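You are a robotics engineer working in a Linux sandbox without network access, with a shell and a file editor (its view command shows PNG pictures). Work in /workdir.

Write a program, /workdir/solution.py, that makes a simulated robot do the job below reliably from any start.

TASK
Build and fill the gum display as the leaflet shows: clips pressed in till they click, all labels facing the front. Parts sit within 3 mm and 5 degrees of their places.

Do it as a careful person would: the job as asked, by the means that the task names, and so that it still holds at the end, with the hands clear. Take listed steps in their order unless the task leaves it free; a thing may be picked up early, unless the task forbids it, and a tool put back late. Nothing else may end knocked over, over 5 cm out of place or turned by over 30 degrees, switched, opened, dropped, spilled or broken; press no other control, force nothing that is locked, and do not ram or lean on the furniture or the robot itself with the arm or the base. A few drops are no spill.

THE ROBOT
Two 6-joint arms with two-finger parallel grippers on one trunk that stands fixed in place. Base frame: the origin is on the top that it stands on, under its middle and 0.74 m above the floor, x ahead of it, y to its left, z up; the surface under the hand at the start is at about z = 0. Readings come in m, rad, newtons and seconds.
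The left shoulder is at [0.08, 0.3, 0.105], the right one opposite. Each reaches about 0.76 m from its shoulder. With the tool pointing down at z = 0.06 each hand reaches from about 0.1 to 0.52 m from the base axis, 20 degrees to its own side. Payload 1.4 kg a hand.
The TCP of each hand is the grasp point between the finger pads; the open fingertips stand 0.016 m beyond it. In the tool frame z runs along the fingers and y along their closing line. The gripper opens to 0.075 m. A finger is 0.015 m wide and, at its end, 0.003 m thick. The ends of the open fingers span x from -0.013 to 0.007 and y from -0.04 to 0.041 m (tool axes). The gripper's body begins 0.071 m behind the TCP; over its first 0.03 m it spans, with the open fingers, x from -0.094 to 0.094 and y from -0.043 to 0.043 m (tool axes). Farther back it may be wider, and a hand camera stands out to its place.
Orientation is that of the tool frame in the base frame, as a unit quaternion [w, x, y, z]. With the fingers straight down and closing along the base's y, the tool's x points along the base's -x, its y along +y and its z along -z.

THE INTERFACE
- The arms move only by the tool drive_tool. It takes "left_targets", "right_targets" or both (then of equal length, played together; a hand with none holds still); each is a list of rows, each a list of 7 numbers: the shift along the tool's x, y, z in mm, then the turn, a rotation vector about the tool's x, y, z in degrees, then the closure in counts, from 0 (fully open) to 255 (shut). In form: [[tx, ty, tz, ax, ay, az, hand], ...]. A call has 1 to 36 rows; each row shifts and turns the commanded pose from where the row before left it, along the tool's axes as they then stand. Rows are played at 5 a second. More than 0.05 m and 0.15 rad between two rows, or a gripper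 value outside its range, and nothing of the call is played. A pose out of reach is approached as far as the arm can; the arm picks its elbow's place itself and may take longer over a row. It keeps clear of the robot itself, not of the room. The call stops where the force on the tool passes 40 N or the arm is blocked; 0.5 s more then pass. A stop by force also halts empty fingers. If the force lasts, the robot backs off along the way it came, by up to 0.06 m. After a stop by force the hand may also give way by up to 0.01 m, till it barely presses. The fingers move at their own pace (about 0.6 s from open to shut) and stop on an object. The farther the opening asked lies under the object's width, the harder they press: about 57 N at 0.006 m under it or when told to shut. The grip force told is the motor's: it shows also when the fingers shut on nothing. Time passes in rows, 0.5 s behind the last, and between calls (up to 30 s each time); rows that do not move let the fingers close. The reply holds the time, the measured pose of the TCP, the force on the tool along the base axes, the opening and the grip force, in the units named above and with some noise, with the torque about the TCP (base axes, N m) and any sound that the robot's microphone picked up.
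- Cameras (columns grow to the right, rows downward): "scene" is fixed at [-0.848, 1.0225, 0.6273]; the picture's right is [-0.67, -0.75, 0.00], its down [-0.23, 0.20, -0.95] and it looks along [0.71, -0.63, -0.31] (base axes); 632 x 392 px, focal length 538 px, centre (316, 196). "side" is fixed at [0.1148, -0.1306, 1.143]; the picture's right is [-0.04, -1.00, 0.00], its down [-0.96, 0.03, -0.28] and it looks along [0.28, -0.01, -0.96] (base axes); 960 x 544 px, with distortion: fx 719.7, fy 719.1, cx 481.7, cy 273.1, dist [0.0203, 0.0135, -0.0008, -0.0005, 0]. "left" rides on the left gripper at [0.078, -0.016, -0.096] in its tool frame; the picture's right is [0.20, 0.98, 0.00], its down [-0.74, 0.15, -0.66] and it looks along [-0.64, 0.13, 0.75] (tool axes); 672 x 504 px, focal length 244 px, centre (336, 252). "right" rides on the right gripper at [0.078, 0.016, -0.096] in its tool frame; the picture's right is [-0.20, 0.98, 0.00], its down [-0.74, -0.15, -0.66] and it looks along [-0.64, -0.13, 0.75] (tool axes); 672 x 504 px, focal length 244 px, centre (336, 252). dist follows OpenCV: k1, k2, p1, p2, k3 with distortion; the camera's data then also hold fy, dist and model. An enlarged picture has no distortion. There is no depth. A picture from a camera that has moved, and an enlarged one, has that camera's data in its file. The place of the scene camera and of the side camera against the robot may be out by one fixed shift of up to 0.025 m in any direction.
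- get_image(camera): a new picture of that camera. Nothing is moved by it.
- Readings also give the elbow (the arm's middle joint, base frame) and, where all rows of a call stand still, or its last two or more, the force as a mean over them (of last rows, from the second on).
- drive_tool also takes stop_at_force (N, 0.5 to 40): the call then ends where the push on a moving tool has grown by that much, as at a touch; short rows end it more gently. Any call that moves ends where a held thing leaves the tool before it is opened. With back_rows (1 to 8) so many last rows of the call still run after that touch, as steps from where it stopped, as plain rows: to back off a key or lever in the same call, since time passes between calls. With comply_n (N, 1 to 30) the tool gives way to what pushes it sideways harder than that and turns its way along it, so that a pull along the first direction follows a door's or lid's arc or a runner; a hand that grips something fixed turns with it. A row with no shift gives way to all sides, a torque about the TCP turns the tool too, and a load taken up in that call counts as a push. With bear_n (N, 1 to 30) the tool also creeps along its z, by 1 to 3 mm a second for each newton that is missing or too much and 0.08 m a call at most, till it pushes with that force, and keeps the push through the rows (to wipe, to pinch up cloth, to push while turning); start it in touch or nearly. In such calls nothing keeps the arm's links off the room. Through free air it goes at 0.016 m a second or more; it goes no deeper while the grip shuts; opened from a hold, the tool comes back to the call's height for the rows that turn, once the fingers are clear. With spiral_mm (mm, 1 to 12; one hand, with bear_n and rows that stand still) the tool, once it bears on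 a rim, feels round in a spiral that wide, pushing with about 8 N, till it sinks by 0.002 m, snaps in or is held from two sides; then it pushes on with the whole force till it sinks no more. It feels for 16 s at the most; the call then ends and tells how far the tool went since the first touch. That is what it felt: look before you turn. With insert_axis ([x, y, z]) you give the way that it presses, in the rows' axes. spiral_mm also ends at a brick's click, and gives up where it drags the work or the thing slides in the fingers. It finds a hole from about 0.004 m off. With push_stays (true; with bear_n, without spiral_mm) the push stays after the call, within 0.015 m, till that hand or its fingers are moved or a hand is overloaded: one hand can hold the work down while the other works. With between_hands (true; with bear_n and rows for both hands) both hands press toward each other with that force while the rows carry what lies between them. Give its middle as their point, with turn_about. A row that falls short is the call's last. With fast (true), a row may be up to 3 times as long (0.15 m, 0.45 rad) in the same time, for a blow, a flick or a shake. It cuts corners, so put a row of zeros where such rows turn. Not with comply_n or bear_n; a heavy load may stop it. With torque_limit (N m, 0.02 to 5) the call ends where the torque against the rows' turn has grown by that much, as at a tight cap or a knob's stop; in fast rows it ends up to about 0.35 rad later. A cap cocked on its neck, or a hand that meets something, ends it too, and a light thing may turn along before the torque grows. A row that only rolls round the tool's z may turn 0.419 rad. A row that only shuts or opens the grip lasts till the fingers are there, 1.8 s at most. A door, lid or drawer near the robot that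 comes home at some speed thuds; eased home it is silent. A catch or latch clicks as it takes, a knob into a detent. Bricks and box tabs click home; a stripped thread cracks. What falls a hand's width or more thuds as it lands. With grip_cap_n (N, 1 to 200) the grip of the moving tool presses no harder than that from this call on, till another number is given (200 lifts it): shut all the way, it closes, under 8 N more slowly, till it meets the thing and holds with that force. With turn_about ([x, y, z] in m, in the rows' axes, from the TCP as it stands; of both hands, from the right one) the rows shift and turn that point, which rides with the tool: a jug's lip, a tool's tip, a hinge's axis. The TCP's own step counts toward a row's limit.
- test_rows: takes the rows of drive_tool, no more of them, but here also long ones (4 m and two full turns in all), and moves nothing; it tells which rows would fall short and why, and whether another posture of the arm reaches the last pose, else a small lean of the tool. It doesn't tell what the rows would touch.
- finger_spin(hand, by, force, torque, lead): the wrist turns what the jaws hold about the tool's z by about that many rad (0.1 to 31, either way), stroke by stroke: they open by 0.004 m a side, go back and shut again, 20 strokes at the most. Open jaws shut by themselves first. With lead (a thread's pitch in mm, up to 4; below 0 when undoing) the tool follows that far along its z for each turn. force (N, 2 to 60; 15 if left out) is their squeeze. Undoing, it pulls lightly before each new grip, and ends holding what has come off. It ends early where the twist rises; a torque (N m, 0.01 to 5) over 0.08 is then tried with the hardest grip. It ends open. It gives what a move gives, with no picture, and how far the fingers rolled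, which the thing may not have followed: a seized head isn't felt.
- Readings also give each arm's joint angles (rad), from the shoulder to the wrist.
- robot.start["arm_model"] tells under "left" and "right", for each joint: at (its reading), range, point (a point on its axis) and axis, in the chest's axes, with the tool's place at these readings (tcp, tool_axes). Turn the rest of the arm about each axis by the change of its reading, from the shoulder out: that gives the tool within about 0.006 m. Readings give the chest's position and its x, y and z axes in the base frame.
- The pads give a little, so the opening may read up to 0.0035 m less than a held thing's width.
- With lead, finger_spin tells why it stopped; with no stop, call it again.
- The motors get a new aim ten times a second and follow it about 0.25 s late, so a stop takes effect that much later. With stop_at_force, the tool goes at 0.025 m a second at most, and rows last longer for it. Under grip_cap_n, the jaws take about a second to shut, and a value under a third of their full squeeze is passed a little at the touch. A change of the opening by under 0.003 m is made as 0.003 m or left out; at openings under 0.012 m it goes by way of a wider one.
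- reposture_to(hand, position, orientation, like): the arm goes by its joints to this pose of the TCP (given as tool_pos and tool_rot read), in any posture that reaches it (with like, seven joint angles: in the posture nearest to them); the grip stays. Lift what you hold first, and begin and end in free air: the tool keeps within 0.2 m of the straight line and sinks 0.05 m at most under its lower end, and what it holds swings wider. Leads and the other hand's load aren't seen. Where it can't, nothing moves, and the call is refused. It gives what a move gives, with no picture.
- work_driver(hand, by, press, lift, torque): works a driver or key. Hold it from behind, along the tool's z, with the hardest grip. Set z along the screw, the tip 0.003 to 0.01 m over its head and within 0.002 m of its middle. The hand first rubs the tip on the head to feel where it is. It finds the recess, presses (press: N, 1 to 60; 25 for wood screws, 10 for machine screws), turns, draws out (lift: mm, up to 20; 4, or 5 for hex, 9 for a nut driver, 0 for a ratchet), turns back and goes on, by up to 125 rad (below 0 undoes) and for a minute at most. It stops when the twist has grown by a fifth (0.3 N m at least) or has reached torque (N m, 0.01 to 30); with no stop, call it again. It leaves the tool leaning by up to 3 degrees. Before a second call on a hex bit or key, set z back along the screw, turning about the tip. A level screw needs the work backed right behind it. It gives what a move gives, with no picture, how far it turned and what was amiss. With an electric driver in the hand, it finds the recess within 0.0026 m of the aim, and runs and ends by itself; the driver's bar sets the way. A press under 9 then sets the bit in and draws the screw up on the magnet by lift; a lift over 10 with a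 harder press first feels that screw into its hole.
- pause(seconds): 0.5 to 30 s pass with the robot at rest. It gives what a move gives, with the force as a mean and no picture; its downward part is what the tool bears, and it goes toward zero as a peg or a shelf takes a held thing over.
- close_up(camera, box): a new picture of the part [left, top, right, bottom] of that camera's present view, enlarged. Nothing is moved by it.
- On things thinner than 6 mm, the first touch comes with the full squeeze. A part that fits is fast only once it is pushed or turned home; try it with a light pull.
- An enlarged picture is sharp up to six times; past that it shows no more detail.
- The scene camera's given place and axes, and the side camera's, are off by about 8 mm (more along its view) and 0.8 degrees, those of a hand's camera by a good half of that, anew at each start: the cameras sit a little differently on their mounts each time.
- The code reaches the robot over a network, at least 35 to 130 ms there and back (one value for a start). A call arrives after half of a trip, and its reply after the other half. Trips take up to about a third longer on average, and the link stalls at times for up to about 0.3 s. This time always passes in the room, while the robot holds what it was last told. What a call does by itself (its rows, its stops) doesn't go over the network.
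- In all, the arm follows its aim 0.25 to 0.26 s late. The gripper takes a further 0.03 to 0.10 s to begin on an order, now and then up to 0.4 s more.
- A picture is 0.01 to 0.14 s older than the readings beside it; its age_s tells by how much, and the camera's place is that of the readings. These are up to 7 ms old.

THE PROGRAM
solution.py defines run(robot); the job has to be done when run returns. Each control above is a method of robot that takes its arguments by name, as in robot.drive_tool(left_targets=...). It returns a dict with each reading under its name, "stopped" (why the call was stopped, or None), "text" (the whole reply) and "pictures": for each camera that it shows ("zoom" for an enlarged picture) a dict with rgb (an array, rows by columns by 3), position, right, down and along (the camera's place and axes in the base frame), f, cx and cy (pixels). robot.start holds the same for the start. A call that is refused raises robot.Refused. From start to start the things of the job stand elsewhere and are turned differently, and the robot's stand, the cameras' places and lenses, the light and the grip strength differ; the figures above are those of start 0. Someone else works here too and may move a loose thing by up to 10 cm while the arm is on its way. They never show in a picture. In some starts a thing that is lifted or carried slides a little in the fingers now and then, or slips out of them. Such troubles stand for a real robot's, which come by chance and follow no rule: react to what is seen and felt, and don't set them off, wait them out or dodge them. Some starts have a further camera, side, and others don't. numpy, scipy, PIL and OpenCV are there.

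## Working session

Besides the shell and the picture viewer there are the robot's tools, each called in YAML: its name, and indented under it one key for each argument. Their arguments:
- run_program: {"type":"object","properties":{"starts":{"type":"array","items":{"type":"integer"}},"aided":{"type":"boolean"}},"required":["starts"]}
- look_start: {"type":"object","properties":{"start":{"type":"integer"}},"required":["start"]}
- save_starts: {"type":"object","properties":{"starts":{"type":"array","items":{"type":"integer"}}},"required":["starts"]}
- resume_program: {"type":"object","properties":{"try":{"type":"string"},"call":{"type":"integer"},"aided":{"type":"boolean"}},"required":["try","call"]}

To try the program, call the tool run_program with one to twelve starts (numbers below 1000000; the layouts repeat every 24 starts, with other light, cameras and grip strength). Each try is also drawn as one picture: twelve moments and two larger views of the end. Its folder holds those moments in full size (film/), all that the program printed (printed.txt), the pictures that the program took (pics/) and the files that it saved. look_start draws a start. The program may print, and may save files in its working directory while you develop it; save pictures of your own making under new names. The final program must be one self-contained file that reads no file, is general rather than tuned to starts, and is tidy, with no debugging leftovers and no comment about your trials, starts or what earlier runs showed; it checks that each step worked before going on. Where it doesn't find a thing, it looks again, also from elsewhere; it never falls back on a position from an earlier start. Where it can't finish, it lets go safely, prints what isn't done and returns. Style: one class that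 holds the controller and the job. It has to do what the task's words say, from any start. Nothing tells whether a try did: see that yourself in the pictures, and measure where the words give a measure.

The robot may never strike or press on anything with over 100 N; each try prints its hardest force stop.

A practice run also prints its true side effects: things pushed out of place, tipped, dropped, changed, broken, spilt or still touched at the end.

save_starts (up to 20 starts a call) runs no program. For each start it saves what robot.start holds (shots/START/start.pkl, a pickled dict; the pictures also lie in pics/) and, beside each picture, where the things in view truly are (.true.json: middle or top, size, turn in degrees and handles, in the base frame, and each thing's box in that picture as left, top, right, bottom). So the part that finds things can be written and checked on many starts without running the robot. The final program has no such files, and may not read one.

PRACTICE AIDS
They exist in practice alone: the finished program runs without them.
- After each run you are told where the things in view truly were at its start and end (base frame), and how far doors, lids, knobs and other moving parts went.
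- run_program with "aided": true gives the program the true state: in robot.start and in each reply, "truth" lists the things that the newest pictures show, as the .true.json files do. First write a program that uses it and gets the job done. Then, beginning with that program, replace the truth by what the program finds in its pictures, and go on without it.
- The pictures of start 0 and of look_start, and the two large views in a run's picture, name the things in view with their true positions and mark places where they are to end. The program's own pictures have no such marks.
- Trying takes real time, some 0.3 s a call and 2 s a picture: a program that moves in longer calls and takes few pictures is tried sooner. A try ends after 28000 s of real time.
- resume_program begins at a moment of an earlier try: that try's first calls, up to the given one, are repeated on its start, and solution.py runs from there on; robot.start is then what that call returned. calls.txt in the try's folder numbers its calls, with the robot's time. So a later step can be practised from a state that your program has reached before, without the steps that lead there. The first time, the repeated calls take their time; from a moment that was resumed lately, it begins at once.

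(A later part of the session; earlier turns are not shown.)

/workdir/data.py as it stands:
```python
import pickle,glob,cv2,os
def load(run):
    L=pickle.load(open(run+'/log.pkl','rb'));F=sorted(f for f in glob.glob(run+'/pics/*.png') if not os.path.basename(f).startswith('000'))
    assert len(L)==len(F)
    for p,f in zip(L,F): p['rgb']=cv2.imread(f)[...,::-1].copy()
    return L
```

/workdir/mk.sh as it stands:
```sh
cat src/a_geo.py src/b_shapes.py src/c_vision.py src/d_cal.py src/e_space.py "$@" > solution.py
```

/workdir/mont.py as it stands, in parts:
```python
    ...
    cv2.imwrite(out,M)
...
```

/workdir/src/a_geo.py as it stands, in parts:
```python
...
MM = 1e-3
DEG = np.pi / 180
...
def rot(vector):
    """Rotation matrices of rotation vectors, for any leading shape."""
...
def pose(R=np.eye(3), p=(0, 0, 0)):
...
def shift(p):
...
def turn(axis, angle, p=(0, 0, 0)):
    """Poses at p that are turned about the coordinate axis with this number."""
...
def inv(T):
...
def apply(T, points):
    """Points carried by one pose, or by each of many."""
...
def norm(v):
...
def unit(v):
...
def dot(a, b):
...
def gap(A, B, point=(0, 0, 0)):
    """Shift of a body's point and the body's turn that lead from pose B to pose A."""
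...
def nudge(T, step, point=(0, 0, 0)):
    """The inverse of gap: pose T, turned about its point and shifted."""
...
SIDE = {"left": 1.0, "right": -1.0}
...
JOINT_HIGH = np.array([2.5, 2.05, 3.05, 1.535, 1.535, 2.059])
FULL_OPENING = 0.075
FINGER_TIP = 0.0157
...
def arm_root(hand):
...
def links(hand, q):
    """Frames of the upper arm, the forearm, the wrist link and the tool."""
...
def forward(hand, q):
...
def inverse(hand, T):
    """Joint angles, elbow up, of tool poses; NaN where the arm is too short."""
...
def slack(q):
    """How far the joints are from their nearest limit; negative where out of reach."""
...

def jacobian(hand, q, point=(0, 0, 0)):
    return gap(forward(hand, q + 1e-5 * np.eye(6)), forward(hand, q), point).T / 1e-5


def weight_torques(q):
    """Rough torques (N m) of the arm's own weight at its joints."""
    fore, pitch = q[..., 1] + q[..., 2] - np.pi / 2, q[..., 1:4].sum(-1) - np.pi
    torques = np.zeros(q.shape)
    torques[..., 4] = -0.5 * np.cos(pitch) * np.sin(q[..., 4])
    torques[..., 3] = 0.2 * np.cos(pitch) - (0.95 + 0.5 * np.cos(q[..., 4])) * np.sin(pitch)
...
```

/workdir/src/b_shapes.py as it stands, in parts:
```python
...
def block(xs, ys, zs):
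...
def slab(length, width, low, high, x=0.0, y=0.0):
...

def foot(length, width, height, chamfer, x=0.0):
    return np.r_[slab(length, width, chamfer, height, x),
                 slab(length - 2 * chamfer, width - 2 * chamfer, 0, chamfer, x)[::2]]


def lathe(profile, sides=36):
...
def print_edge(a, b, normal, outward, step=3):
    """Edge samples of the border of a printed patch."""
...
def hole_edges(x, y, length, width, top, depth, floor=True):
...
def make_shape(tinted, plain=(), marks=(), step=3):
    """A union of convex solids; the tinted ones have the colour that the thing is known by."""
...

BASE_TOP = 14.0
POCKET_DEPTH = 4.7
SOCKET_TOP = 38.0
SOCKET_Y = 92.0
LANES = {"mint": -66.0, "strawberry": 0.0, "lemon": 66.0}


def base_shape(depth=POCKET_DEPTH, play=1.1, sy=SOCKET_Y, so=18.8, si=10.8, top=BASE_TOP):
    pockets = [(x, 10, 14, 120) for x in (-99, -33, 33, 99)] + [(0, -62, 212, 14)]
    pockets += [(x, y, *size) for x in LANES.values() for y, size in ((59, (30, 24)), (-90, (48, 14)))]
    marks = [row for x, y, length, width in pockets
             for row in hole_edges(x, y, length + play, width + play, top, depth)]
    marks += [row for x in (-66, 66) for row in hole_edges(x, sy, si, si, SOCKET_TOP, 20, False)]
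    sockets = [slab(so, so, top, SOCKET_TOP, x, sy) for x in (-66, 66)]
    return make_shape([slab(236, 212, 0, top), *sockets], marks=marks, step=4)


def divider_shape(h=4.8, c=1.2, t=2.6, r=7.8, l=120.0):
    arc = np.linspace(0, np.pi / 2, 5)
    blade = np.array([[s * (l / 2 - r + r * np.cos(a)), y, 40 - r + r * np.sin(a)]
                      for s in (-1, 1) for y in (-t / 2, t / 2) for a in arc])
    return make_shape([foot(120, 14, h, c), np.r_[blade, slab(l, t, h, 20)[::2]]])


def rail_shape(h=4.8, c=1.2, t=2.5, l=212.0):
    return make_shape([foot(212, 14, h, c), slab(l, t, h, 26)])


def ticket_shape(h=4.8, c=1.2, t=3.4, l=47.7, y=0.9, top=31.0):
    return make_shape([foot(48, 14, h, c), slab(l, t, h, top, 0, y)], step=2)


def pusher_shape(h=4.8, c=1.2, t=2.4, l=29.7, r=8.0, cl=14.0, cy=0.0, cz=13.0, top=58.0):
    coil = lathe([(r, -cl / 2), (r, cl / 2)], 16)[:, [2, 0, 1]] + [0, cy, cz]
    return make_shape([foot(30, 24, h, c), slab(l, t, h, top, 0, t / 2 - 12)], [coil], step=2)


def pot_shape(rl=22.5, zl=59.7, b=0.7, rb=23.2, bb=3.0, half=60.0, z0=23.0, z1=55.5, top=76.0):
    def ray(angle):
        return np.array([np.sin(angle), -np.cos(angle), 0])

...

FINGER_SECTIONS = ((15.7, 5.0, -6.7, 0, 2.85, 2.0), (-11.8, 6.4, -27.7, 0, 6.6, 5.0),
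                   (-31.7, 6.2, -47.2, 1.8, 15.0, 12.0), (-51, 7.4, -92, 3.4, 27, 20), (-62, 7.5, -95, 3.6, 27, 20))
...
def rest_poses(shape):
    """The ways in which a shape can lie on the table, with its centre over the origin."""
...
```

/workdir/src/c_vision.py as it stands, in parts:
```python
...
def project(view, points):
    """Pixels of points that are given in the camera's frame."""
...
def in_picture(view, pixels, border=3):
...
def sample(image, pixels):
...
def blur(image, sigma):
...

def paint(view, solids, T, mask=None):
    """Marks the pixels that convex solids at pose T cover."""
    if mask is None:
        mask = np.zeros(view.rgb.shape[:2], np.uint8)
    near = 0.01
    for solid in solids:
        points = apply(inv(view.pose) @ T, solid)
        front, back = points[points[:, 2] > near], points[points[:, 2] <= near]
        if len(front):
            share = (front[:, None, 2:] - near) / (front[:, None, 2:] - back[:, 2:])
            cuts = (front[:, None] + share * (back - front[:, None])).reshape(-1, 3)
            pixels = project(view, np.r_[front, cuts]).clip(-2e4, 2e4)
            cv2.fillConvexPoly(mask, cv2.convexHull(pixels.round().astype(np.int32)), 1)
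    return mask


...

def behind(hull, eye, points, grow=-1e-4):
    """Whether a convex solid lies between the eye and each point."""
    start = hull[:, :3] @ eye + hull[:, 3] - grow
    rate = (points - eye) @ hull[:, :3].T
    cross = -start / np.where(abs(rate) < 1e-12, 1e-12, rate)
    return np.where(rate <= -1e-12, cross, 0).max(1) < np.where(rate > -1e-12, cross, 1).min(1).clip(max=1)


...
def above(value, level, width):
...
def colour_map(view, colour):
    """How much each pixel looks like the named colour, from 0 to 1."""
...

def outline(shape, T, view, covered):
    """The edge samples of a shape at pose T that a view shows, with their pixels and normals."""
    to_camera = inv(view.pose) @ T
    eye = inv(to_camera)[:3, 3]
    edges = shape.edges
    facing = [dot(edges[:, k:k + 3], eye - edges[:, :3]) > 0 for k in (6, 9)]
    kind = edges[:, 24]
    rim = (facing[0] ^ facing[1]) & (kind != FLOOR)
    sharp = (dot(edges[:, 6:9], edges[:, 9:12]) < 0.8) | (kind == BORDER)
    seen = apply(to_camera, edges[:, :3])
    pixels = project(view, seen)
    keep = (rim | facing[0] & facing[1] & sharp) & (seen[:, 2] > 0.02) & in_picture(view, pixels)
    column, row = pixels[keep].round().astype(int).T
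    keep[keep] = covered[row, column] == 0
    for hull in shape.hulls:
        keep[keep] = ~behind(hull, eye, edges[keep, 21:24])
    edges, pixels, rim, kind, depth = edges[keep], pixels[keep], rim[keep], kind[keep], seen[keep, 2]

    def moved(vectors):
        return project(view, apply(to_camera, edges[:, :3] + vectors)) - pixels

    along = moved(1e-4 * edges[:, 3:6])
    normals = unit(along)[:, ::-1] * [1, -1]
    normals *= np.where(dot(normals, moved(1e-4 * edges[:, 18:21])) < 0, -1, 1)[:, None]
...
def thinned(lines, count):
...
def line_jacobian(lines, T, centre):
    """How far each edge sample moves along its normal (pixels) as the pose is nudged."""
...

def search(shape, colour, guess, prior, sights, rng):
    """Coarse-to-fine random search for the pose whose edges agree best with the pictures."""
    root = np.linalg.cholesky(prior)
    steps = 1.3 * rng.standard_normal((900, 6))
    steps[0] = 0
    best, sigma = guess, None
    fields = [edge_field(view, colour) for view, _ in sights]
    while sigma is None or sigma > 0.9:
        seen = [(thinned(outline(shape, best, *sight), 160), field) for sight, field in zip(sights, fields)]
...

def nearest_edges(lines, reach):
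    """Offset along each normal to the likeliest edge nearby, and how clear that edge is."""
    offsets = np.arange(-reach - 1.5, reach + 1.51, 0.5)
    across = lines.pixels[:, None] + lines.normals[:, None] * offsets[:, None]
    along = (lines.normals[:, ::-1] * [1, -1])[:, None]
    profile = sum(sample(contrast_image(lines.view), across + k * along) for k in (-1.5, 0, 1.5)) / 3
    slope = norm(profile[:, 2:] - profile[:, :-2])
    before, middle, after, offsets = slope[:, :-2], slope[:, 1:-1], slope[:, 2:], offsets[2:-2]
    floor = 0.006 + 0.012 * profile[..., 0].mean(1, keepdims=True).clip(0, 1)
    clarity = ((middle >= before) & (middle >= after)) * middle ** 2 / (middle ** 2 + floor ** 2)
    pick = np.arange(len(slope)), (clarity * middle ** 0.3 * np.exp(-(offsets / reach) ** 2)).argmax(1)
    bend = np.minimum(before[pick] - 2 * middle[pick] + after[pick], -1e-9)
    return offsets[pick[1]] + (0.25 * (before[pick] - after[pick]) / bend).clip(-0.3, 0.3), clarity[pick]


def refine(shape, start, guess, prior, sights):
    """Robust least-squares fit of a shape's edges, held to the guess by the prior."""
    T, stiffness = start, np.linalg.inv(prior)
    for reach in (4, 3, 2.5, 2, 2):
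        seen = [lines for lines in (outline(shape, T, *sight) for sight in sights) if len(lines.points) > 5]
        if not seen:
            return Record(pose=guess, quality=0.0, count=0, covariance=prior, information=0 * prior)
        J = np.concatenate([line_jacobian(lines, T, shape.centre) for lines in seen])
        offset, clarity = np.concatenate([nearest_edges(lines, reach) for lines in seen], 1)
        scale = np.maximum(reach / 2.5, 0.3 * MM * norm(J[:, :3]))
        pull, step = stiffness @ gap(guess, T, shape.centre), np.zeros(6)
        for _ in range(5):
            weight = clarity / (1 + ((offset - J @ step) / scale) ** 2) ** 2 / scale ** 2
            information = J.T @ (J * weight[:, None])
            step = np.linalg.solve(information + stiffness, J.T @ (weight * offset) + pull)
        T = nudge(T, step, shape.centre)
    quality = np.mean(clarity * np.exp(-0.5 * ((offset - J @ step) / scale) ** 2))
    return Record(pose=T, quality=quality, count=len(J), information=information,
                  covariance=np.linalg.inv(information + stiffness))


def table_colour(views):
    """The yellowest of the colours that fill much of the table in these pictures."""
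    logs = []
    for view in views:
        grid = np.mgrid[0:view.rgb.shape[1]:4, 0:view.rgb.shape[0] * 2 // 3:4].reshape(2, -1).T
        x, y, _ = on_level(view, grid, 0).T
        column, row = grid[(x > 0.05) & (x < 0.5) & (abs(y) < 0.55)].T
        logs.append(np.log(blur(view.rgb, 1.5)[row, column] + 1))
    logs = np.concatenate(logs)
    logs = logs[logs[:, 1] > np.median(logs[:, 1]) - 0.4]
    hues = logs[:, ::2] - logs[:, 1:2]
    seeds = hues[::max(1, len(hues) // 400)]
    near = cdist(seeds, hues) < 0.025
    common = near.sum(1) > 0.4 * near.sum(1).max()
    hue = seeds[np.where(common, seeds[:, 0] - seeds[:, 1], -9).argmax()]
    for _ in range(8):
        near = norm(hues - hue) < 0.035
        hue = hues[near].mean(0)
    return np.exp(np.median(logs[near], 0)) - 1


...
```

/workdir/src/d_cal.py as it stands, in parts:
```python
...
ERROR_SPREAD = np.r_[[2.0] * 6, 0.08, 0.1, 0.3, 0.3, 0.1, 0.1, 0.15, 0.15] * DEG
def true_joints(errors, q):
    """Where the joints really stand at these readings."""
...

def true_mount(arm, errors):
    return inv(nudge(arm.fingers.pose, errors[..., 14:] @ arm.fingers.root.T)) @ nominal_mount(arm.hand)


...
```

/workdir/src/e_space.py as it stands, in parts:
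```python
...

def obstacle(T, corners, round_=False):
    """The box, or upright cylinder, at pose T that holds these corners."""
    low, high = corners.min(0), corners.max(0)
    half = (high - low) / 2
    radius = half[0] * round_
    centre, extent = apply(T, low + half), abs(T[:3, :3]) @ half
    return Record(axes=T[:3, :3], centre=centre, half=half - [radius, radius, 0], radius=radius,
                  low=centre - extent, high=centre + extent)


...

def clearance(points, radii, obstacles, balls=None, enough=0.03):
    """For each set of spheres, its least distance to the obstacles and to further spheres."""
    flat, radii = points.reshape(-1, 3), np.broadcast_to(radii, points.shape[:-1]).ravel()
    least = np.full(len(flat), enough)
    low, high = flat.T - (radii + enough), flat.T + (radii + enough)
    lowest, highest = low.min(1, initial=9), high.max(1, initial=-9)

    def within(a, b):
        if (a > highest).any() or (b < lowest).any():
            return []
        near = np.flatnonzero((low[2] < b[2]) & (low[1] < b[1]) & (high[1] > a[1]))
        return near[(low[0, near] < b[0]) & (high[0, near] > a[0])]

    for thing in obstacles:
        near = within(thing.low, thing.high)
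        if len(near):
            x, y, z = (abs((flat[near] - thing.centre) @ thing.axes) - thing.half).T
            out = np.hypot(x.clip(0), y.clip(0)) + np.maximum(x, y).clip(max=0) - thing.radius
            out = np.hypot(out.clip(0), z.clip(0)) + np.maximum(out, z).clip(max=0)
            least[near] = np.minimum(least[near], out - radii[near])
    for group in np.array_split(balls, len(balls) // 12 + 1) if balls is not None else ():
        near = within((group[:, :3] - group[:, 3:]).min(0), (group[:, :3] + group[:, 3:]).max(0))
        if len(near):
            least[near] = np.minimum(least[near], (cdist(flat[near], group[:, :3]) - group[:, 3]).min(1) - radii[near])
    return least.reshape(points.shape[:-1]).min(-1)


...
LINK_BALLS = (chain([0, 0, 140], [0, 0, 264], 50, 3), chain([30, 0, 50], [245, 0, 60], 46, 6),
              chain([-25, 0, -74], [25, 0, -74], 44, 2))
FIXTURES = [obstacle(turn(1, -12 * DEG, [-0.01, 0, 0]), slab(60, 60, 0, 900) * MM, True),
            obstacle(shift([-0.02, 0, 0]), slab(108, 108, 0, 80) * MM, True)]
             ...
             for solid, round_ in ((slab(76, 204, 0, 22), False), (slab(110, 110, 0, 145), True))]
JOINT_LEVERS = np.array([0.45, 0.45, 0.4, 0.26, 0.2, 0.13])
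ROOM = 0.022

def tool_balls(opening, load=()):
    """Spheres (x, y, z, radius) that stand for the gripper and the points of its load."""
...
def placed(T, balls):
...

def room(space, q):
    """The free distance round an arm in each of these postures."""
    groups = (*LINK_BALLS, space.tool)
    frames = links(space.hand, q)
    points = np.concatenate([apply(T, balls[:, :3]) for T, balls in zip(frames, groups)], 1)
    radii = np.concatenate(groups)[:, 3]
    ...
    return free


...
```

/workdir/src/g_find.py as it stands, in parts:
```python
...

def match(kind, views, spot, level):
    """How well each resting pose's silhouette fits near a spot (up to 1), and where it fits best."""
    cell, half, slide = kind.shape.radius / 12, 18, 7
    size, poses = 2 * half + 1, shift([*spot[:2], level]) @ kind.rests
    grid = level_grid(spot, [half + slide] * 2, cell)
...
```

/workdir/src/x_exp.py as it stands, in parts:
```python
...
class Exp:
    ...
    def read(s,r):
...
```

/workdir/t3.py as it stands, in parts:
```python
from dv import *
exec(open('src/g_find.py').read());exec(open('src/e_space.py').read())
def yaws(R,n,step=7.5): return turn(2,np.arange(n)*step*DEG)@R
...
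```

```bash
cd /workdir && cat > /tmp/a.py <<'E'
from dv import *
KP=np.array([80,80,80,10,10,10.])
for run in ('012_start0','014_start0'):
    D=pickle.load(open(f'runs/{run}/data.pkl','rb'))
    for h in SIDE:
        E=[];A=[]
        for hh,aim,q,f,t,_ in D:
            if hh==h: E.append((q-jacobian(h,q).T@np.r_[f,t]/KP-aim)/DEG);A.append((aim-q)/DEG)
        if not E: continue
        E=np.array(E);A=np.array(A);small=abs(A).max(1)<3
        print(run,h,len(E),'free: mean',E[small].mean(0),'sd',E[small].std(0),'aim-q mean',A[small].mean(0),'sd',A[small].std(0))
        if (~small).any(): print(np.c_[E,A][~small][:12])
E
python /tmp/a.py
```

```text
012_start0 left 20 free: mean [-0.05 -0.16 -0.13 -1.79 -0.08 -0.08] sd [0.7  0.68 0.84 6.24 1.15 1.05] aim-q mean [ 0.09  0.18  0.01 -0.08 -0.05  0.21] sd [0.22 0.34 0.48 0.58 0.34 0.3 ]
012_start0 right 54 free: mean [0.08 0.07 0.07 0.17 0.17 0.17] sd [0.41 0.69 0.96 6.95 0.84 0.62] aim-q mean [-0.08  0.16  0.1  -0.12 -0.12 -0.12] sd [0.19 0.74 0.54 0.49 0.25 0.24]
[[ 0.16 -0.18 -0.06  0.97 -0.27  0.43 -0.08  4.08  2.48 -1.51 -0.31 -0.33]
 [ 0.03 -0.13  0.95  3.84 -0.51  0.5  -0.02  5.37  3.02 -1.67 -0.29 -0.22]
 [-0.19 -0.75 -0.51 -3.53  0.13  0.04 -0.08  6.67  3.85 -2.17 -0.5  -0.34]
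 [ 0.05 -0.68 -0.64 -2.47  0.15  0.39 -0.08  7.78  4.51 -2.79 -0.49 -0.34]
 [ 0.29  0.78  1.19  4.48 -0.36  0.2  -0.12  3.83  1.95 -3.2   0.02 -0.13]
 [ 0.2  -0.54 -0.92 -5.41  0.09  0.13 -0.12  5.05  2.69 -4.44 -0.1  -0.25]
 [ 0.21 -0.    0.48  2.71  0.25 -0.   -0.    6.43  3.26 -5.34  0.   -0.26]
 [ 0.22 -0.66 -0.59 -3.61 -0.31  0.54 -0.    7.71  3.89 -6.53  0.1  -0.27]]Traceback (most recent call last):
  File "/tmp/a.py", line 4, in <module>
    D=pickle.load(open(f'runs/{run}/data.pkl','rb'))
                  ~~~~^^^^^^^^^^^^^^^^^^^^^^^^^^^^^
FileNotFoundError: [Errno 2] No such file or directory: 'runs/014_start0/data.pkl'
```

```bash
cd /workdir && cat > /tmp/a.py <<'E'
from dv import *
KP=np.array([80,80,80,10,10,10.])
D=pickle.load(open(f'runs/012_start0/data.pkl','rb'))
for hh,aim,q,f,t,_ in D[18:40]:
    J=jacobian(hh,q);print(hh[0],f,t,'model',-np.linalg.solve(J.T,KP*(aim-q)))
E
python /tmp/a.py; cat src/x3.py | head -30
```

```text
r [-5.  -4.7 -1.1] [ 0.04  0.02 -0.05] model [ 2.4   1.16  1.4  -0.35  0.56  0.03]
r [-0.5  -1.13  0.84] [0.05 0.05 0.02] model [ 0.99  0.61  0.81 -0.2   0.22  0.01]
r [ 0.7 -0.3 -0.8] [ 0.07 -0.03  0.03] model [-8.73 -7.74 -5.17  1.88 -2.01 -0.29]
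r [4.6 1.1 0.1] [ 0.01 -0.01  0.  ] model [ 9.38  1.97  3.06 -0.42  2.21 -0.13]
r [6.7 0.1 1.2] [0.   0.12 0.  ] model [ 1.97  1.12 -0.13 -0.24  0.5  -0.06]
r [-1.8  0.4 -0.6] [ 0.01  0.   -0.03] model [ 2.32  1.52 -0.18 -0.36  0.62 -0.07]
r [ 1.3  0.1 -0.6] [-0.05  0.03 -0.06] model [ 6.75  1.92  1.53 -0.41  1.67 -0.03]
r [ 4.4  0.2 -0.5] [0.  0.1 0. ] model [-8.06  0.1  -3.35 -0.   -1.93  0.04]
r [-2.5  0.6 -1.4] [-0.03  0.01 -0.05] model [-11.45  -0.62  -3.51   0.16  -2.77   0.08]
r [0.  0.7 0.4] [0.02 0.05 0.  ] model [-7.96  0.1  -1.09  0.02 -1.92  0.02]
r [0.4 0.1 1.9] [ 0.01  0.05 -0.01] model [-1.03  0.62  1.63 -0.1  -0.23 -0.06]
r [ 2.9 -0.3  5.3] [0.01 0.   0.01] model [ 4.82  0.75  4.79 -0.13  1.15 -0.01]
r [-4.6 -1.   5.5] [ 0.05 -0.06  0.03] model [ 1.12  0.84  6.52 -0.13  0.21 -0.02]
r [ 0.5  0.1 10.7] [ 0.14 -0.12  0.05] model [-0.05  0.76  9.97 -0.09 -0.14 -0.03]
r [ 0.7 -0.2 13.8] [ 0.05 -0.18  0.  ] model [ 0.67  0.47 14.83 -0.02 -0.04 -0.05]
r [ 6.7  0.6 19.7] [-0.07  0.61  0.  ] model [-1.53  0.   18.36  0.1  -0.66 -0.02]
r [ 0.3  1.  22.7] [-0.12  0.34 -0.01] model [-0.8   0.31 23.26  0.05 -0.56 -0.04]
r [-1.6 -0.1 25.7] [ 0.12 -0.36  0.03] model [-0.55  0.33 27.38  0.08 -0.59 -0.04]
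r [-5.2  0.6 -1. ] [-0.05 -0.02  0.01] model [ 1.27  0.48  0.66 -0.1   0.36 -0.03]
r [ 0.41 -0.03  0.23] [0.   0.02 0.  ] model [-0.01  0.35 -0.03 -0.09  0.01 -0.03]
r [-1.2  0.5 -1.8] [ 0.   -0.04 -0.01] model [-4.28 -0.08 -3.58 -0.02 -0.97  0.  ]
l [0.4 3.1 1.7] [0.06 0.02 0.06] model [-0.61  1.08  2.85  0.19  0.04  0.1 ]
def run(robot):
    s=Exp(robot);rng=s.rng;L=[]
    for h,a in s.arms.items(): s.goq(a,[a.q[0],-.1,1.5,1.4,0,a.q[5]]);s.goq(a,[0,.35,1.05,1.35,0,0])
    A=list(s.arms.values());Q0=np.array([a.aim for a in A])
    def play(Qs,tag,goal):
        k={}
        for a,Q in zip(A,np.swapaxes(Qs,0,1)):
            T=forward(a.hand,np.r_[[a.aim],Q]);D=inv(T[:-1])@T[1:];k[a.hand+'_targets']=np.c_[D[:,:3,3]/MM,rotvec(D[:,:3,:3])/DEG,np.zeros(len(D))].tolist();a.aim=Q[-1]
        s.read(robot.drive_tool(**k));L.append((tag,goal,aim(),now()))
    aim=lambda:np.array([a.aim for a in A]);now=lambda:np.array([a.q for a in A])
    for rep in range(4):
        for mode in ('still','g1','g.5','dither','slow'):
            G=Q0+rng.normal(0,2.5*DEG,(2,6));play(np.linspace(aim(),G,5)[1:],mode,G)
            for i in range(4):
                if mode=='still':
                    if i==0: s.read(robot.pause(seconds=1));L.append((mode,G,aim(),now()))
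                    else: play(aim()[None],mode,G)
                elif mode=='g1': play((aim()+G-now())[None],mode,G)
                elif mode=='g.5': play((aim()+.5*(G-now()))[None],mode,G)
                elif mode=='slow': play(np.array([aim()+G-now()]*4),mode,G)
                else:
                    c=aim()+(G-now())*(i>0)*.7;play(c+np.array([1,-.8,.6,-.4,0])[:,None,None]*np.array([.5,.8,-.8,.8,.6,.6])*DEG,mode,G)
    pickle.dump(L,open('data.pkl','wb'))
```

```bash
cd /workdir && mkdir -p old && cp -r src old/src1 && cp dv.py old/ && python - <<'E'
s=open('src/b_shapes.py').read()
a=s.index('BASE_TOP = 14.0');b=s.index('FINGER_SECTIONS =')
s=s[:a]+'''BASE_TOP = 14.0
POCKET_DEPTH = 4.7
SOCKET_TOP = 38.0
SOCKET_Y = 92.0
POST_X = (-66.0, 66.0)
LANE_X = {"mint": -66.0, "strawberry": 0.0, "lemon": 66.0}
DIVIDER_X = (-99.0, -33.0, 33.0, 99.0)
DIVIDER_Y, PUSHER_Y, RAIL_Y, TICKET_Y = 10.0, 59.0, -62.0, -90.0
POT_Y = (19.75, -30.75)
POT_RADIUS = 23.2
LABEL_Z = (23.0, 55.5)
LABEL_HALF_ANGLE = 60 * DEG


def base_shape():
    pockets = [(x, DIVIDER_Y, 14, 120) for x in DIVIDER_X] + [(0, RAIL_Y, 212, 14)]
    pockets += [(x, *rest) for x in LANE_X.values() for rest in ((PUSHER_Y, 30, 24), (TICKET_Y, 48, 14))]
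    marks = [row for x, y, length, width in pockets
             for row in hole_edges(x, y, length + 1.1, width + 1.1, BASE_TOP, POCKET_DEPTH)]
    marks += [row for x in POST_X for row in hole_edges(x, SOCKET_Y, 10.8, 10.8, SOCKET_TOP, 20, False)]
    sockets = [slab(18.8, 18.8, BASE_TOP, SOCKET_TOP, x, SOCKET_Y) for x in POST_X]
    return make_shape([slab(236, 212, 0, BASE_TOP), *sockets], marks=marks, step=4)


def divider_shape():
    radius = 7.8
    blade = np.array([[side * (60 - radius + radius * np.cos(a)), y, 40 - radius + radius * np.sin(a)]
                      for side in (-1, 1) for y in (-1.3, 1.3) for a in np.linspace(0, np.pi / 2, 5)])
    return make_shape([foot(120, 14), np.r_[blade, block((-60, 60), (-1.3, 1.3), [FOOT_HEIGHT])]])


def rail_shape():
    return make_shape([foot(212, 14), slab(212, 2.5, FOOT_HEIGHT, 26)])


def ticket_shape():
    return make_shape([foot(48, 14), slab(47.7, 3.4, FOOT_HEIGHT, 31, 0, 0.9)], step=2)


def pusher_shape():
    coil = lathe([(8, -7), (8, 7)], 16)[:, [2, 0, 1]] + 13 * Z
    return make_shape([foot(30, 24), slab(29.7, 2.4, FOOT_HEIGHT, 58, 0, -10.8)], [coil], step=2)


def radial(angle):
    """Level directions at these angles from the front."""
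    return np.stack([np.sin(angle), -np.cos(angle), 0 * angle], -1)


def pot_shape():
    marks, (low, high) = [], np.outer(LABEL_Z, Z)
    for middle in (0, np.pi):
        out = radial(middle + np.linspace(-1, 1, 13) * LABEL_HALF_ANGLE)
        marks += [print_edge(POT_RADIUS * n + low, POT_RADIUS * n + high, n, side * np.cross(Z, n), 1.5)
                  for n, side in ((out[0], -1), (out[-1], 1))]
        marks += [print_edge(POT_RADIUS * a + height, POT_RADIUS * b + height, unit(a + b), way)
                  for a, b in zip(out, out[1:]) for height, way in ((low, -Z), (high, Z))]
    lid = lathe([(22.5, 59.7), (22.5, 75.3), (22.3, 75.8), (21.8, 76)])
    body = lathe([(20.2, 0), (21.7, 0.4), (22.8, 1.5), (POT_RADIUS, 3), (POT_RADIUS, 55.7), (22, 59.7)])
    return make_shape([lid], [body], marks)


def sign_shape():
    posts = [slab(10, 10, 0, 122, x) for x in POST_X]
    return make_shape([slab(190, 0.4, 121, 170, 0, -1.7)], [slab(190, 3.4, 121, 170, 0, 0.2), *posts])


def leaflet_shape():
    board = apply(turn(0, 55 * DEG, 3 * Z), block((-210, 210), (0, 297), (-3, 0)))
    return make_shape([board, block((-210, 210), (0, 150), (0, 3))], step=10)


'''+s[b:]
s=s.replace('''def foot(length, width, height, chamfer, x=0.0):
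    return np.r_[slab(length, width, chamfer, height, x),
                 slab(length - 2 * chamfer, width - 2 * chamfer, 0, chamfer, x)[::2]]
''','''FOOT_HEIGHT = 4.8


def foot(length, width, chamfer=1.2):
    return np.r_[slab(length, width, chamfer, FOOT_HEIGHT), slab(length - 2 * chamfer, width - 2 * chamfer, 0, 0)[::2]]
''')
open('src/b_shapes.py','w').write(s)

s=open('src/c_vision.py').read()
s=s.replace('''def outline(shape, T, view, covered):''','''def outline(shape, T, view, blockers):''')
s=s.replace('''    column, row = pixels[keep].round().astype(int).T
    keep[keep] = covered[row, column] == 0
    for hull in shape.hulls:
''','''    for hull in shape.hulls + [hull @ T for hull in blockers]:
''')
a=s.index('def paint(');b=s.index('def behind(')
s=s[:a]+'''def paint(view, solids):
    """Marks the pixels that convex solids cover, with a margin round them."""
    mask, near = np.zeros(view.rgb.shape[:2], np.uint8), 0.01
    for solid in solids:
        points = apply(inv(view.pose), solid)
        front, back = points[points[:, 2] > near], points[points[:, 2] <= near]
        if len(front):
            share = (front[:, None, 2:] - near) / (front[:, None, 2:] - back[:, 2:])
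            cuts = (front[:, None] + share * (back - front[:, None])).reshape(-1, 3)
            pixels = project(view, np.r_[front, cuts]).clip(-2e4, 2e4)
            cv2.fillConvexPoly(mask, cv2.convexHull(pixels.round().astype(np.int32)), 1)
    return cv2.dilate(mask, np.ones((2 * round(view.focal / 75) + 1,) * 2))


'''+s[b:]
a=s.index('def search(');b=s.index('def nearest_edges(')
s=s[:a]+'''def search(shape, field, guess, prior, view, blockers, rng):
    """Coarse-to-fine random search for the pose whose edges agree best with the picture."""
    root = np.linalg.cholesky(prior)
    steps = 1.3 * rng.standard_normal((900, 6))
    steps[0] = 0
    best, sigma = guess, None
    while sigma is None or sigma > 0.9:
        lines = thinned(outline(shape, best, view, blockers), 160)
        if len(lines.points) < 6:
            break
        J = line_jacobian(lines, best, shape.centre) @ root
        motion = J.T @ J / len(J)
        if sigma is None:
            sigma = np.clip(np.sqrt(np.trace(motion)) / 3, 1.6, 14)
        else:
            jitter = np.linalg.cholesky(np.linalg.inv(motion / sigma ** 2 + 6 * np.eye(6)))
            noise = rng.standard_normal((16 * len(steps), 6)) @ jitter.T
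            steps = np.r_[steps, np.repeat(steps, 16, 0) + noise * rng.uniform(0.3, 1.5, (len(noise), 1))]
        poses = nudge(guess, steps @ root.T, shape.centre)
        pixels = project(view, apply(inv(view.pose) @ poses, lines.points))
        low = np.maximum(pixels.min((0, 1)) - 3 * sigma, 0).astype(int)
        high = np.minimum(pixels.max((0, 1)) + 3 * sigma + 2, 1e4).astype(int)
        patch = np.tanh(blur(field[low[1]:high[1], low[0]:high[0]], sigma) * np.float32(2.5 * sigma))
        nx, ny = lines.normals.T
        wanted = np.c_[nx * nx - ny * ny, 2 * nx * ny, -1.5 * lines.normals * lines.signed[:, None]]
        agreement = np.einsum("hnc,nc->hn", sample(patch, pixels - low), wanted.astype(np.float32))
        score = (agreement * in_picture(view, pixels, 0)).mean(1) - 0.004 * dot(steps, steps)
        order = np.argsort(-score)[:20]
        steps, best = steps[order], poses[order[0]]
        sigma /= 1.35
    return best


'''+s[b:]
a=s.index('def refine(');b=s.index('def table_colour(')
s=s[:a]+'''def refine(shape, start, guess, prior, view, blockers):
    """Robust least-squares fit of a shape's edges, held to the guess by the prior."""
    T, stiffness = start, np.linalg.inv(prior)
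    for reach in (4, 3, 2.5, 2, 2):
        lines = outline(shape, T, view, blockers)
        if len(lines.points) < 12:
            return Record(pose=guess, quality=0.0, covariance=prior)
        J = line_jacobian(lines, T, shape.centre)
        offset, clarity = nearest_edges(lines, reach)
        scale = np.maximum(reach / 2.5, 0.3 * MM * norm(J[:, :3]))
        pull, step = stiffness @ gap(guess, T, shape.centre), np.zeros(6)
        for _ in range(5):
            weight = clarity / (1 + ((offset - J @ step) / scale) ** 2) ** 2 / scale ** 2
            information = J.T @ (J * weight[:, None]) + stiffness
            step = np.linalg.solve(information, J.T @ (weight * offset) + pull)
        T = nudge(T, step, shape.centre)
    quality = np.mean(clarity * np.exp(-0.5 * ((offset - J @ step) / scale) ** 2))
    return Record(pose=T, quality=quality, covariance=np.linalg.inv(information))


def label_turned(T, view, colour, blockers):
    """A pot's pose, turned about its axis until its two labels lie where the picture has their colour."""
    angles, turns = np.arange(0, 360, 3) * DEG, np.arange(-90, 90, 1.5) * DEG
    eye, normals = apply(inv(T), view.pose[:3, 3]), np.tile(radial(angles), (9, 1))
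    points = (POT_RADIUS * normals + np.outer(np.linspace(*LABEL_Z, 11)[1:-1].repeat(len(angles)), Z)) * MM
    pixels = project(view, apply(inv(view.pose) @ T, points))
    weights = (dot(normals, unit(eye - points)) - 0.05).clip(0) * in_picture(view, pixels)
    for hull in blockers:
        weights *= ~behind(hull @ T, eye, points)
    evidence = (weights * (sample(colour_map(view, colour), pixels) - 0.3)).reshape(9, -1).sum(0)
    labelled = above(np.cos(2 * (angles - turns[:, None])), np.cos(2 * LABEL_HALF_ANGLE), 0.3)
    return T @ turn(2, turns[np.argmax(labelled @ evidence - 0.2 * turns ** 2)])


'''+s[b:]
open('src/c_vision.py','w').write(s)

s=open('src/g_find.py').read()
s=s.replace("def match(kind, views, spot, level):","def match(kind, views, spot):").replace("shift([*spot[:2], level]) @ kind.rests","shift(spot * [1, 1, 0]) @ kind.rests")
s+='''def likeliest(scores, poses, count):
    """The best of these poses that differ clearly in how they are turned."""
    chosen = []
    for k in np.argsort(-scores):
        if len(chosen) < count and all(norm(gap(poses[k], other)[3:]) > 0.6 for other in chosen):
            chosen.append(poses[k])
    return chosen


'''
open('src/g_find.py','w').write(s)

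s=open('src/e_space.py').read()
a=s.index('def obstacle(');b=s.index('def clearance(')
s=s[:a]+'''def obstacle(T, corners):
    """The box, or the cylinder if they are many, that holds these corners at pose T."""
    if len(corners) == 8:
        own = pose(unit(corners[[4, 2, 1]] - corners[0]).T)
        T, corners = T @ own, apply(inv(own), corners)
    low, high = corners.min(0), corners.max(0)
    half = (high - low) / 2
    radius = half[0] * (len(corners) > 60)
    centre, extent = apply(T, low + half), abs(T[:3, :3]) @ half
    return Record(axes=T[:3, :3], centre=centre, half=half - [radius, radius, 0], radius=radius,
                  low=centre - extent, high=centre + extent)


def obstacles_of(things):
    return [obstacle(thing.pose, solid) for thing in things for solid in thing.kind.shape.solids]


'''+s[b:]
a=s.index('FIXTURES = [');b=s.index('JOINT_LEVERS')
s=s[:a]+'''ROBOT_SOLIDS = [(turn(1, -12 * DEG, -0.01 * X), lathe([(30, 0), (30, 900)]) * MM),
                (shift(-0.02 * X), lathe([(54, 0), (54, 80)]) * MM)]
ROBOT_SOLIDS += [(shift(arm_root(hand) * [1, 1, 0]), solid * MM) for hand in SIDE
                 for solid in (slab(76, 204, 0, 22), lathe([(50, 0), (50, 140)]))]
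FIXTURES = [obstacle(*solid) for solid in ROBOT_SOLIDS]
'''+s[b:]
s=s.replace('''def room(space, q):''','''def link_solids(hand, q):
    """Convex solids round the upper arm, the forearm and the wrist."""
    ball = unit(block(*[(-1, 0, 1)] * 3))
    return [apply(T, np.concatenate([b[:3] + b[3] * ball for b in balls] + [0.04 * ball]))
            for T, balls in zip(links(hand, q), LINK_BALLS)]


def room(space, q):''')
open('src/e_space.py','w').write(s)

s=open('src/a_geo.py').read()
s=s.replace('''def jacobian(hand, q, point=(0, 0, 0)):
    return gap(forward(hand, q + 1e-5 * np.eye(6)), forward(hand, q), point).T / 1e-5
''','''def jacobian(hand, q, point=(0, 0, 0)):
    return gap(forward(hand, q + 1e-5 * np.eye(6)), forward(hand, q), point).T / 1e-5


def lean_per_newton(hand, q, point):
    """How far the soft joints' aim must lie beyond a posture to press a point of the tool down with 1 N."""
    rise = (forward(hand, q[..., None, :] + 1e-5 * np.eye(6)) - forward(hand, q[..., None, :]))[..., 2, :] / 1e-5
    return -(dot(rise[..., :3], point[..., None, :]) + rise[..., 3]) / JOINT_STIFFNESS
''').replace('FULL_OPENING =','JOINT_STIFFNESS = np.array([80.0, 80, 80, 10, 10, 10])\nFULL_OPENING =')
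open('src/a_geo.py','w').write(s)
s=open('src/d_cal.py').read()
s=s.replace('''def true_mount(''','''def read_joints(errors, true):
    """The readings at which the joints really stand like this."""
    q = true
    for _ in range(3):
        q = q + true - true_joints(errors, q)
    return q


def true_mount(''')
open('src/d_cal.py','w').write(s)
E
cat > src/f_grips.py <<'E'
# ---------------------------------------------------------------- the kinds of things, and ways to hold them

def pinches(close, inward, tips, tilts, width, cost, seats=False, depth=0.0):
    """Tool poses in a part's frame that close along one axis and reach inward to the given points (mm)."""
    grips = []
    for tip, tilt, across in product(tips, tilts, (close, -close)):
        along = rot(close * tilt * DEG) @ inward
        corner = 0 if depth else 5.85 * abs(np.sin(tilt * DEG))
        T = pose(np.c_[np.cross(across, along), across, along], (tip - corner * inward) * MM)
        grips.append(Record(pose=T @ shift([0.85 * MM, 0, depth * MM - FINGER_TIP]), width=width * MM,
                            cost=cost + 0.5 * (tilt / 45) ** 2, seats=seats))
    return grips


def fan(limit, step=15):
    return np.arange(-limit, limit + 1, step)


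def strip_grips(places, end):
    """By the blade, to seat a divider or the rail; by the flange of its foot, to lift one that lies."""
    grips = pinches(Y, -Z, [(0, 0, 9)], fan(50, 10), 2.6, 0, True)
    grips += pinches(Y, -Z, [(x, 0, 9) for x in (-12, 12)], fan(50, 10), 2.6, 0.2, True)
    grips += pinches(Y, -Z, [(x, 0, 9) for x in (-end, end)], fan(60, 20), 2.6, 0.3)
    for side in (1, -1):
        grips += pinches(Z, -side * Y, [(x, side * 2, 2.4) for x in places], fan(45), FOOT_HEIGHT, 0.5)
    return grips


def ticket_grips():
    grips = pinches(Y, -Z, [(0, 0.9, 9)], fan(50, 10), 3.4, 0, True)
    grips += pinches(Y, -Z, [(x, 0.9, 14) for x in (-8, 8)], fan(50, 10), 3.4, 0.2, True)
    for side in (1, -1):
        grips += pinches(X, -side * Y, [(0, -3 * side, 4)], fan(45), 48, 0.3)
        grips += pinches(Z, -side * Y, [(x, 0.9 + side * 2.4, 2.4) for x in (-12, 12)], fan(45), FOOT_HEIGHT, 1.0)
        grips += pinches(Y, side * X, [(0, 0.9, 20)], fan(30), 3.4, 0.5)
    return grips


def pusher_grips():
    grips = pinches(Y, -Z, [(0, -10.8, 27)], fan(30, 10), 2.4, 0, True)
    grips += pinches(Y, -Z, [(0, -10.8, 38)], fan(60, 10), 2.4, 0.3, True, 10)
    for side in (1, -1):
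        grips += pinches(X, -side * Y, [(0, -6 * side, 3)], fan(45), 30, 0.3)
        grips += pinches(Y, side * X, [(6 * side, -10.8, 42)], fan(30), 2.4, 0.5)
    return grips


def pot_grips():
    return [grip for close in radial(np.arange(0, 180, 15) * DEG)
            for grip in pinches(close, -Z, [(0, 0, 68)], fan(105), 45, 0, True, 7)]


def sign_grips():
    grips = pinches(Y, -Z, [(x, 0, 143) for x in (-25, 0, 25)], fan(60), 3.8, 0, True, 10)
    for side in (1, -1):
        grips += pinches(Y, unit(side * X - Z), [(-70 * side, 0, 140)], fan(45), 3.8, 1.0, True, 10)
        grips += pinches(X, side * Y, [(x, 2 * side, 108) for x in POST_X], fan(45), 10, 1.0)
    return grips


def make_kind(name, shape, colour, grips=(), rests=None, twin=False, step=7.5):
    """A kind of thing; a twin looks and serves the same when it is turned by half a turn."""
    stances, poses = [], []
    for rest in rests or rest_poses(shape):
        upright = rest[2, 2] > 0.99
        if upright or not twin or rest[2, 1] > 0.5:
            stances.append(rest)
            poses += list(turn(2, np.arange(0, 180 if twin and upright else 360, step) * DEG) @ rest)
    points = shape.edges[::len(shape.edges) // 90 + 1, :3]
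    part, shut = [obstacle(np.eye(4), solid) for solid in shape.solids], tool_balls(0)
    backs = np.arange(0, 0.09, 0.004)
    for grip in grips:
        free = clearance(apply(grip.pose @ shift(-np.outer(backs, Z)), shut[:, :3]), shut[:, 3], part)
        grip.back = shift(-(backs[free < 0.002].max(initial=0) + 0.022) * Z)
    return Record(name=name, shape=shape, colour=colour, grips=grips, stances=np.array(stances), rests=np.array(poses),
                  twins=turn(2, np.pi * np.arange(1 + twin)), points=points, stations=None)


def make_kinds():
    def fixture(name, shape, colour):
        return make_kind(name, shape, colour, rests=[shift(-shape.centre * [1, 1, 0])], twin=True)

    leaflet, pot, ticket = leaflet_shape(), pot_shape(), ticket_shape()
    lying = turn(0, np.pi / 2, [0, pot.centre[2], POT_RADIUS * MM])
    kinds = [make_kind("leaflet", leaflet, "other", rests=[turn(2, np.pi) @ shift(-leaflet.centre * Y)], twin=True),
             fixture("carton", make_shape([slab(190, 130, 0, 100)], step=8), "brown"),
             fixture("holder", make_shape([slab(170, 34, 0, 28)], step=5), "brown"),
             fixture("base", base_shape(), "grey"),
             make_kind("divider", divider_shape(), "white", strip_grips((-45, -25, 0, 25, 45), 40), twin=True),
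             make_kind("rail", rail_shape(), "teal", strip_grips((-60, -30, 0, 30, 60), 50), twin=True),
             make_kind("pusher", pusher_shape(), "black", pusher_grips(), step=15),
             make_kind("sign", sign_shape(), "teal", sign_grips())]
    for flavour in LANE_X:
        kinds += [make_kind(flavour + " ticket", ticket, flavour, ticket_grips(), step=15),
                  make_kind(flavour + " pot", pot, flavour, pot_grips(), [np.eye(4), lying], True, 15)]
    return {kind.name: kind for kind in kinds}


def make_places(kinds):
    """Where each part goes on the base, in the leaflet's order; depth is how far it sinks into its hole."""
    def place(name, x, y, z=BASE_TOP - POCKET_DEPTH, depth=POCKET_DEPTH, yaw=0.0):
        return Record(kind=kinds[name], pose=turn(2, yaw, np.array([x, y, z]) * MM), depth=depth * MM,
                      clips=z < BASE_TOP, thing=None, clicked=False)

    places = [place("divider", x, DIVIDER_Y, yaw=np.pi / 2) for x in DIVIDER_X]
    places += [place("pusher", x, PUSHER_Y) for x in LANE_X.values()]
    places += [place("rail", 0, RAIL_Y)]
    places += [place(flavour + " ticket", x, TICKET_Y) for flavour, x in LANE_X.items()]
    places += [place(flavour + " pot", x, y, BASE_TOP, 0) for y in POT_Y for flavour, x in LANE_X.items()]
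    return places + [place("sign", 0, SOCKET_Y, BASE_TOP, SOCKET_TOP - BASE_TOP)]


def centre_of(thing):
    return apply(thing.pose, thing.kind.shape.centre)


def corners_of(thing):
    return apply(thing.pose, thing.kind.shape.corners)


E
cat > src/h_plan.py <<'E'
# ---------------------------------------------------------------- choosing grips

LIFT = shift(0.035 * Z)
ENTRY = np.array([0, -0.008, 0.045])
PRESS_FORCES = (14, 22, 28, 32, 35)
HANDOVER_COST = 2.0
SET_DOWN_COST = 3.0


def reach_costs(arm, *tools):
    """Costs that grow as the arm nears its limits in any of the given tool poses; infinite beyond them."""
    least = np.ones(tools[0].shape[:-2])
    for T in tools:
        left = least > 0.03
        least[left] = np.minimum(least[left], slack(inverse(arm.hand, T[left]) - arm.errors[:6] * ERROR_SPREAD[:6]))
    return np.where(least > 0.03, 0.06 / least.clip(0.03), np.inf)


def stacked(grips, name):
    return np.array([getattr(grip, name) for grip in grips])


def make_stations(kind, arms, rng):
    """Poses on the table and in the air at which a part can change grips, with what each grip costs there.

    The columns are the grips of the left hand, then those of the right hand.
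    """
    holds, backs, count = stacked(kind.grips, "pose"), stacked(kind.grips, "back"), len(kind.grips)
    balls = np.array([placed(grip.pose, tool_balls(grip.width + GRIP_PLAY)) for grip in kind.grips])

    stance = rng.integers(len(kind.stances), size=2500)
    table = turn(2, rng.uniform(0, 2 * np.pi, 2500), rng.uniform([0.12, -0.45, 0], [0.5, 0.45, 0], (2500, 3)))
    table = table @ kind.stances[stance]
    lowest = np.array([(apply(T, balls[..., :3])[..., 2] - balls[..., 3]).min(1) for T in kind.stances])
    steady = (kind.name != "sign") & ((kind.stances[:, 2, 2] > 0.99) | (not kind.name.endswith("pot")))
    tools, usable = table[:, None] @ holds, ((lowest > 0.001) & steady[:, None])[stance]
    table_costs = np.full((2, *usable.shape), np.inf, np.float32)
    for costs, arm in zip(table_costs, arms):
        costs[usable] = reach_costs(arm, tools[usable], LIFT @ tools[usable], (tools @ backs)[usable])

    tries = 1 if kind.name.endswith("pot") else 4000
    air = pose(Rotation.from_quat(rng.standard_normal((tries, 4))).as_matrix(),
               rng.uniform([0.2, -0.12, 0.09], [0.42, 0.12, 0.22], (tries, 3))) @ shift(-kind.shape.centre)
    tools = air[:, None] @ holds
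    air_costs = np.array([reach_costs(arm, tools, tools @ backs @ shift(-0.015 * Z)) for arm in arms], np.float32)
    air_costs += 2 * tools[..., 2, 3] + 2 * (tools[..., 2, 2] + 0.5).clip(0)
    pairs = np.full((count, count), np.inf, np.float32)
    for k, left in enumerate(air_costs[0].T):
        pairs[k] = (left[left < 9, None] + air_costs[1, left < 9]).min(0, initial=np.inf)
        apart = (pairs[k] < 9) & (holds[:, :3, 2] @ holds[k, :3, 2] < 0.5)
        if apart.any():
            pairs[k, apart] += crowding(clearance(balls[apart, :, :3], balls[apart, :, 3], [], balls[k], 0.02) - 0.003)
        pairs[k, ~apart] = np.inf
    never = np.full_like(pairs, np.inf)
    return Record(table=table, table_costs=np.hstack(table_costs), air=air, air_costs=np.hstack(air_costs),
                  pair_costs=np.block([[never, pairs], [pairs.T, never]]) + HANDOVER_COST)


def crowding(free):
    return np.where(free > 0.001, 0.008 / free.clip(0.001), np.inf)


def cheapest_chain(start, finish, holding, table, pairs):
    """The cheapest way from a first grip to a last, as (grip, table station or None) steps, and its cost."""
    to_go, choices = finish + holding, []
    for _ in range(3):
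        resting, passing = table + to_go, pairs + to_go
        putting = table + resting.min(1)[:, None] + SET_DOWN_COST
        options = np.array([finish, passing.min(1), putting.min(0)])
        choices.append((options.argmin(0), passing.argmin(1), putting.argmin(0), resting.argmin(1)))
        to_go = options.min(0) + holding
    grip, steps = np.argmin(start + to_go), []
    for option, taker, station, picker in choices[::-1]:
        if option[grip] == 0:
            break
        steps.append((grip, station[grip] if option[grip] == 2 else None))
        grip = picker[station[grip]] if option[grip] == 2 else taker[grip]
    return steps + [(grip, None)], np.min(start + to_go)


E
sed -i 's/^ROOM = 0.022/ROOM = 0.022\nGRIP_PLAY = 0.018\nRELEASE_PLAY = 0.011/' src/e_space.py
```

```text
(no output)
```

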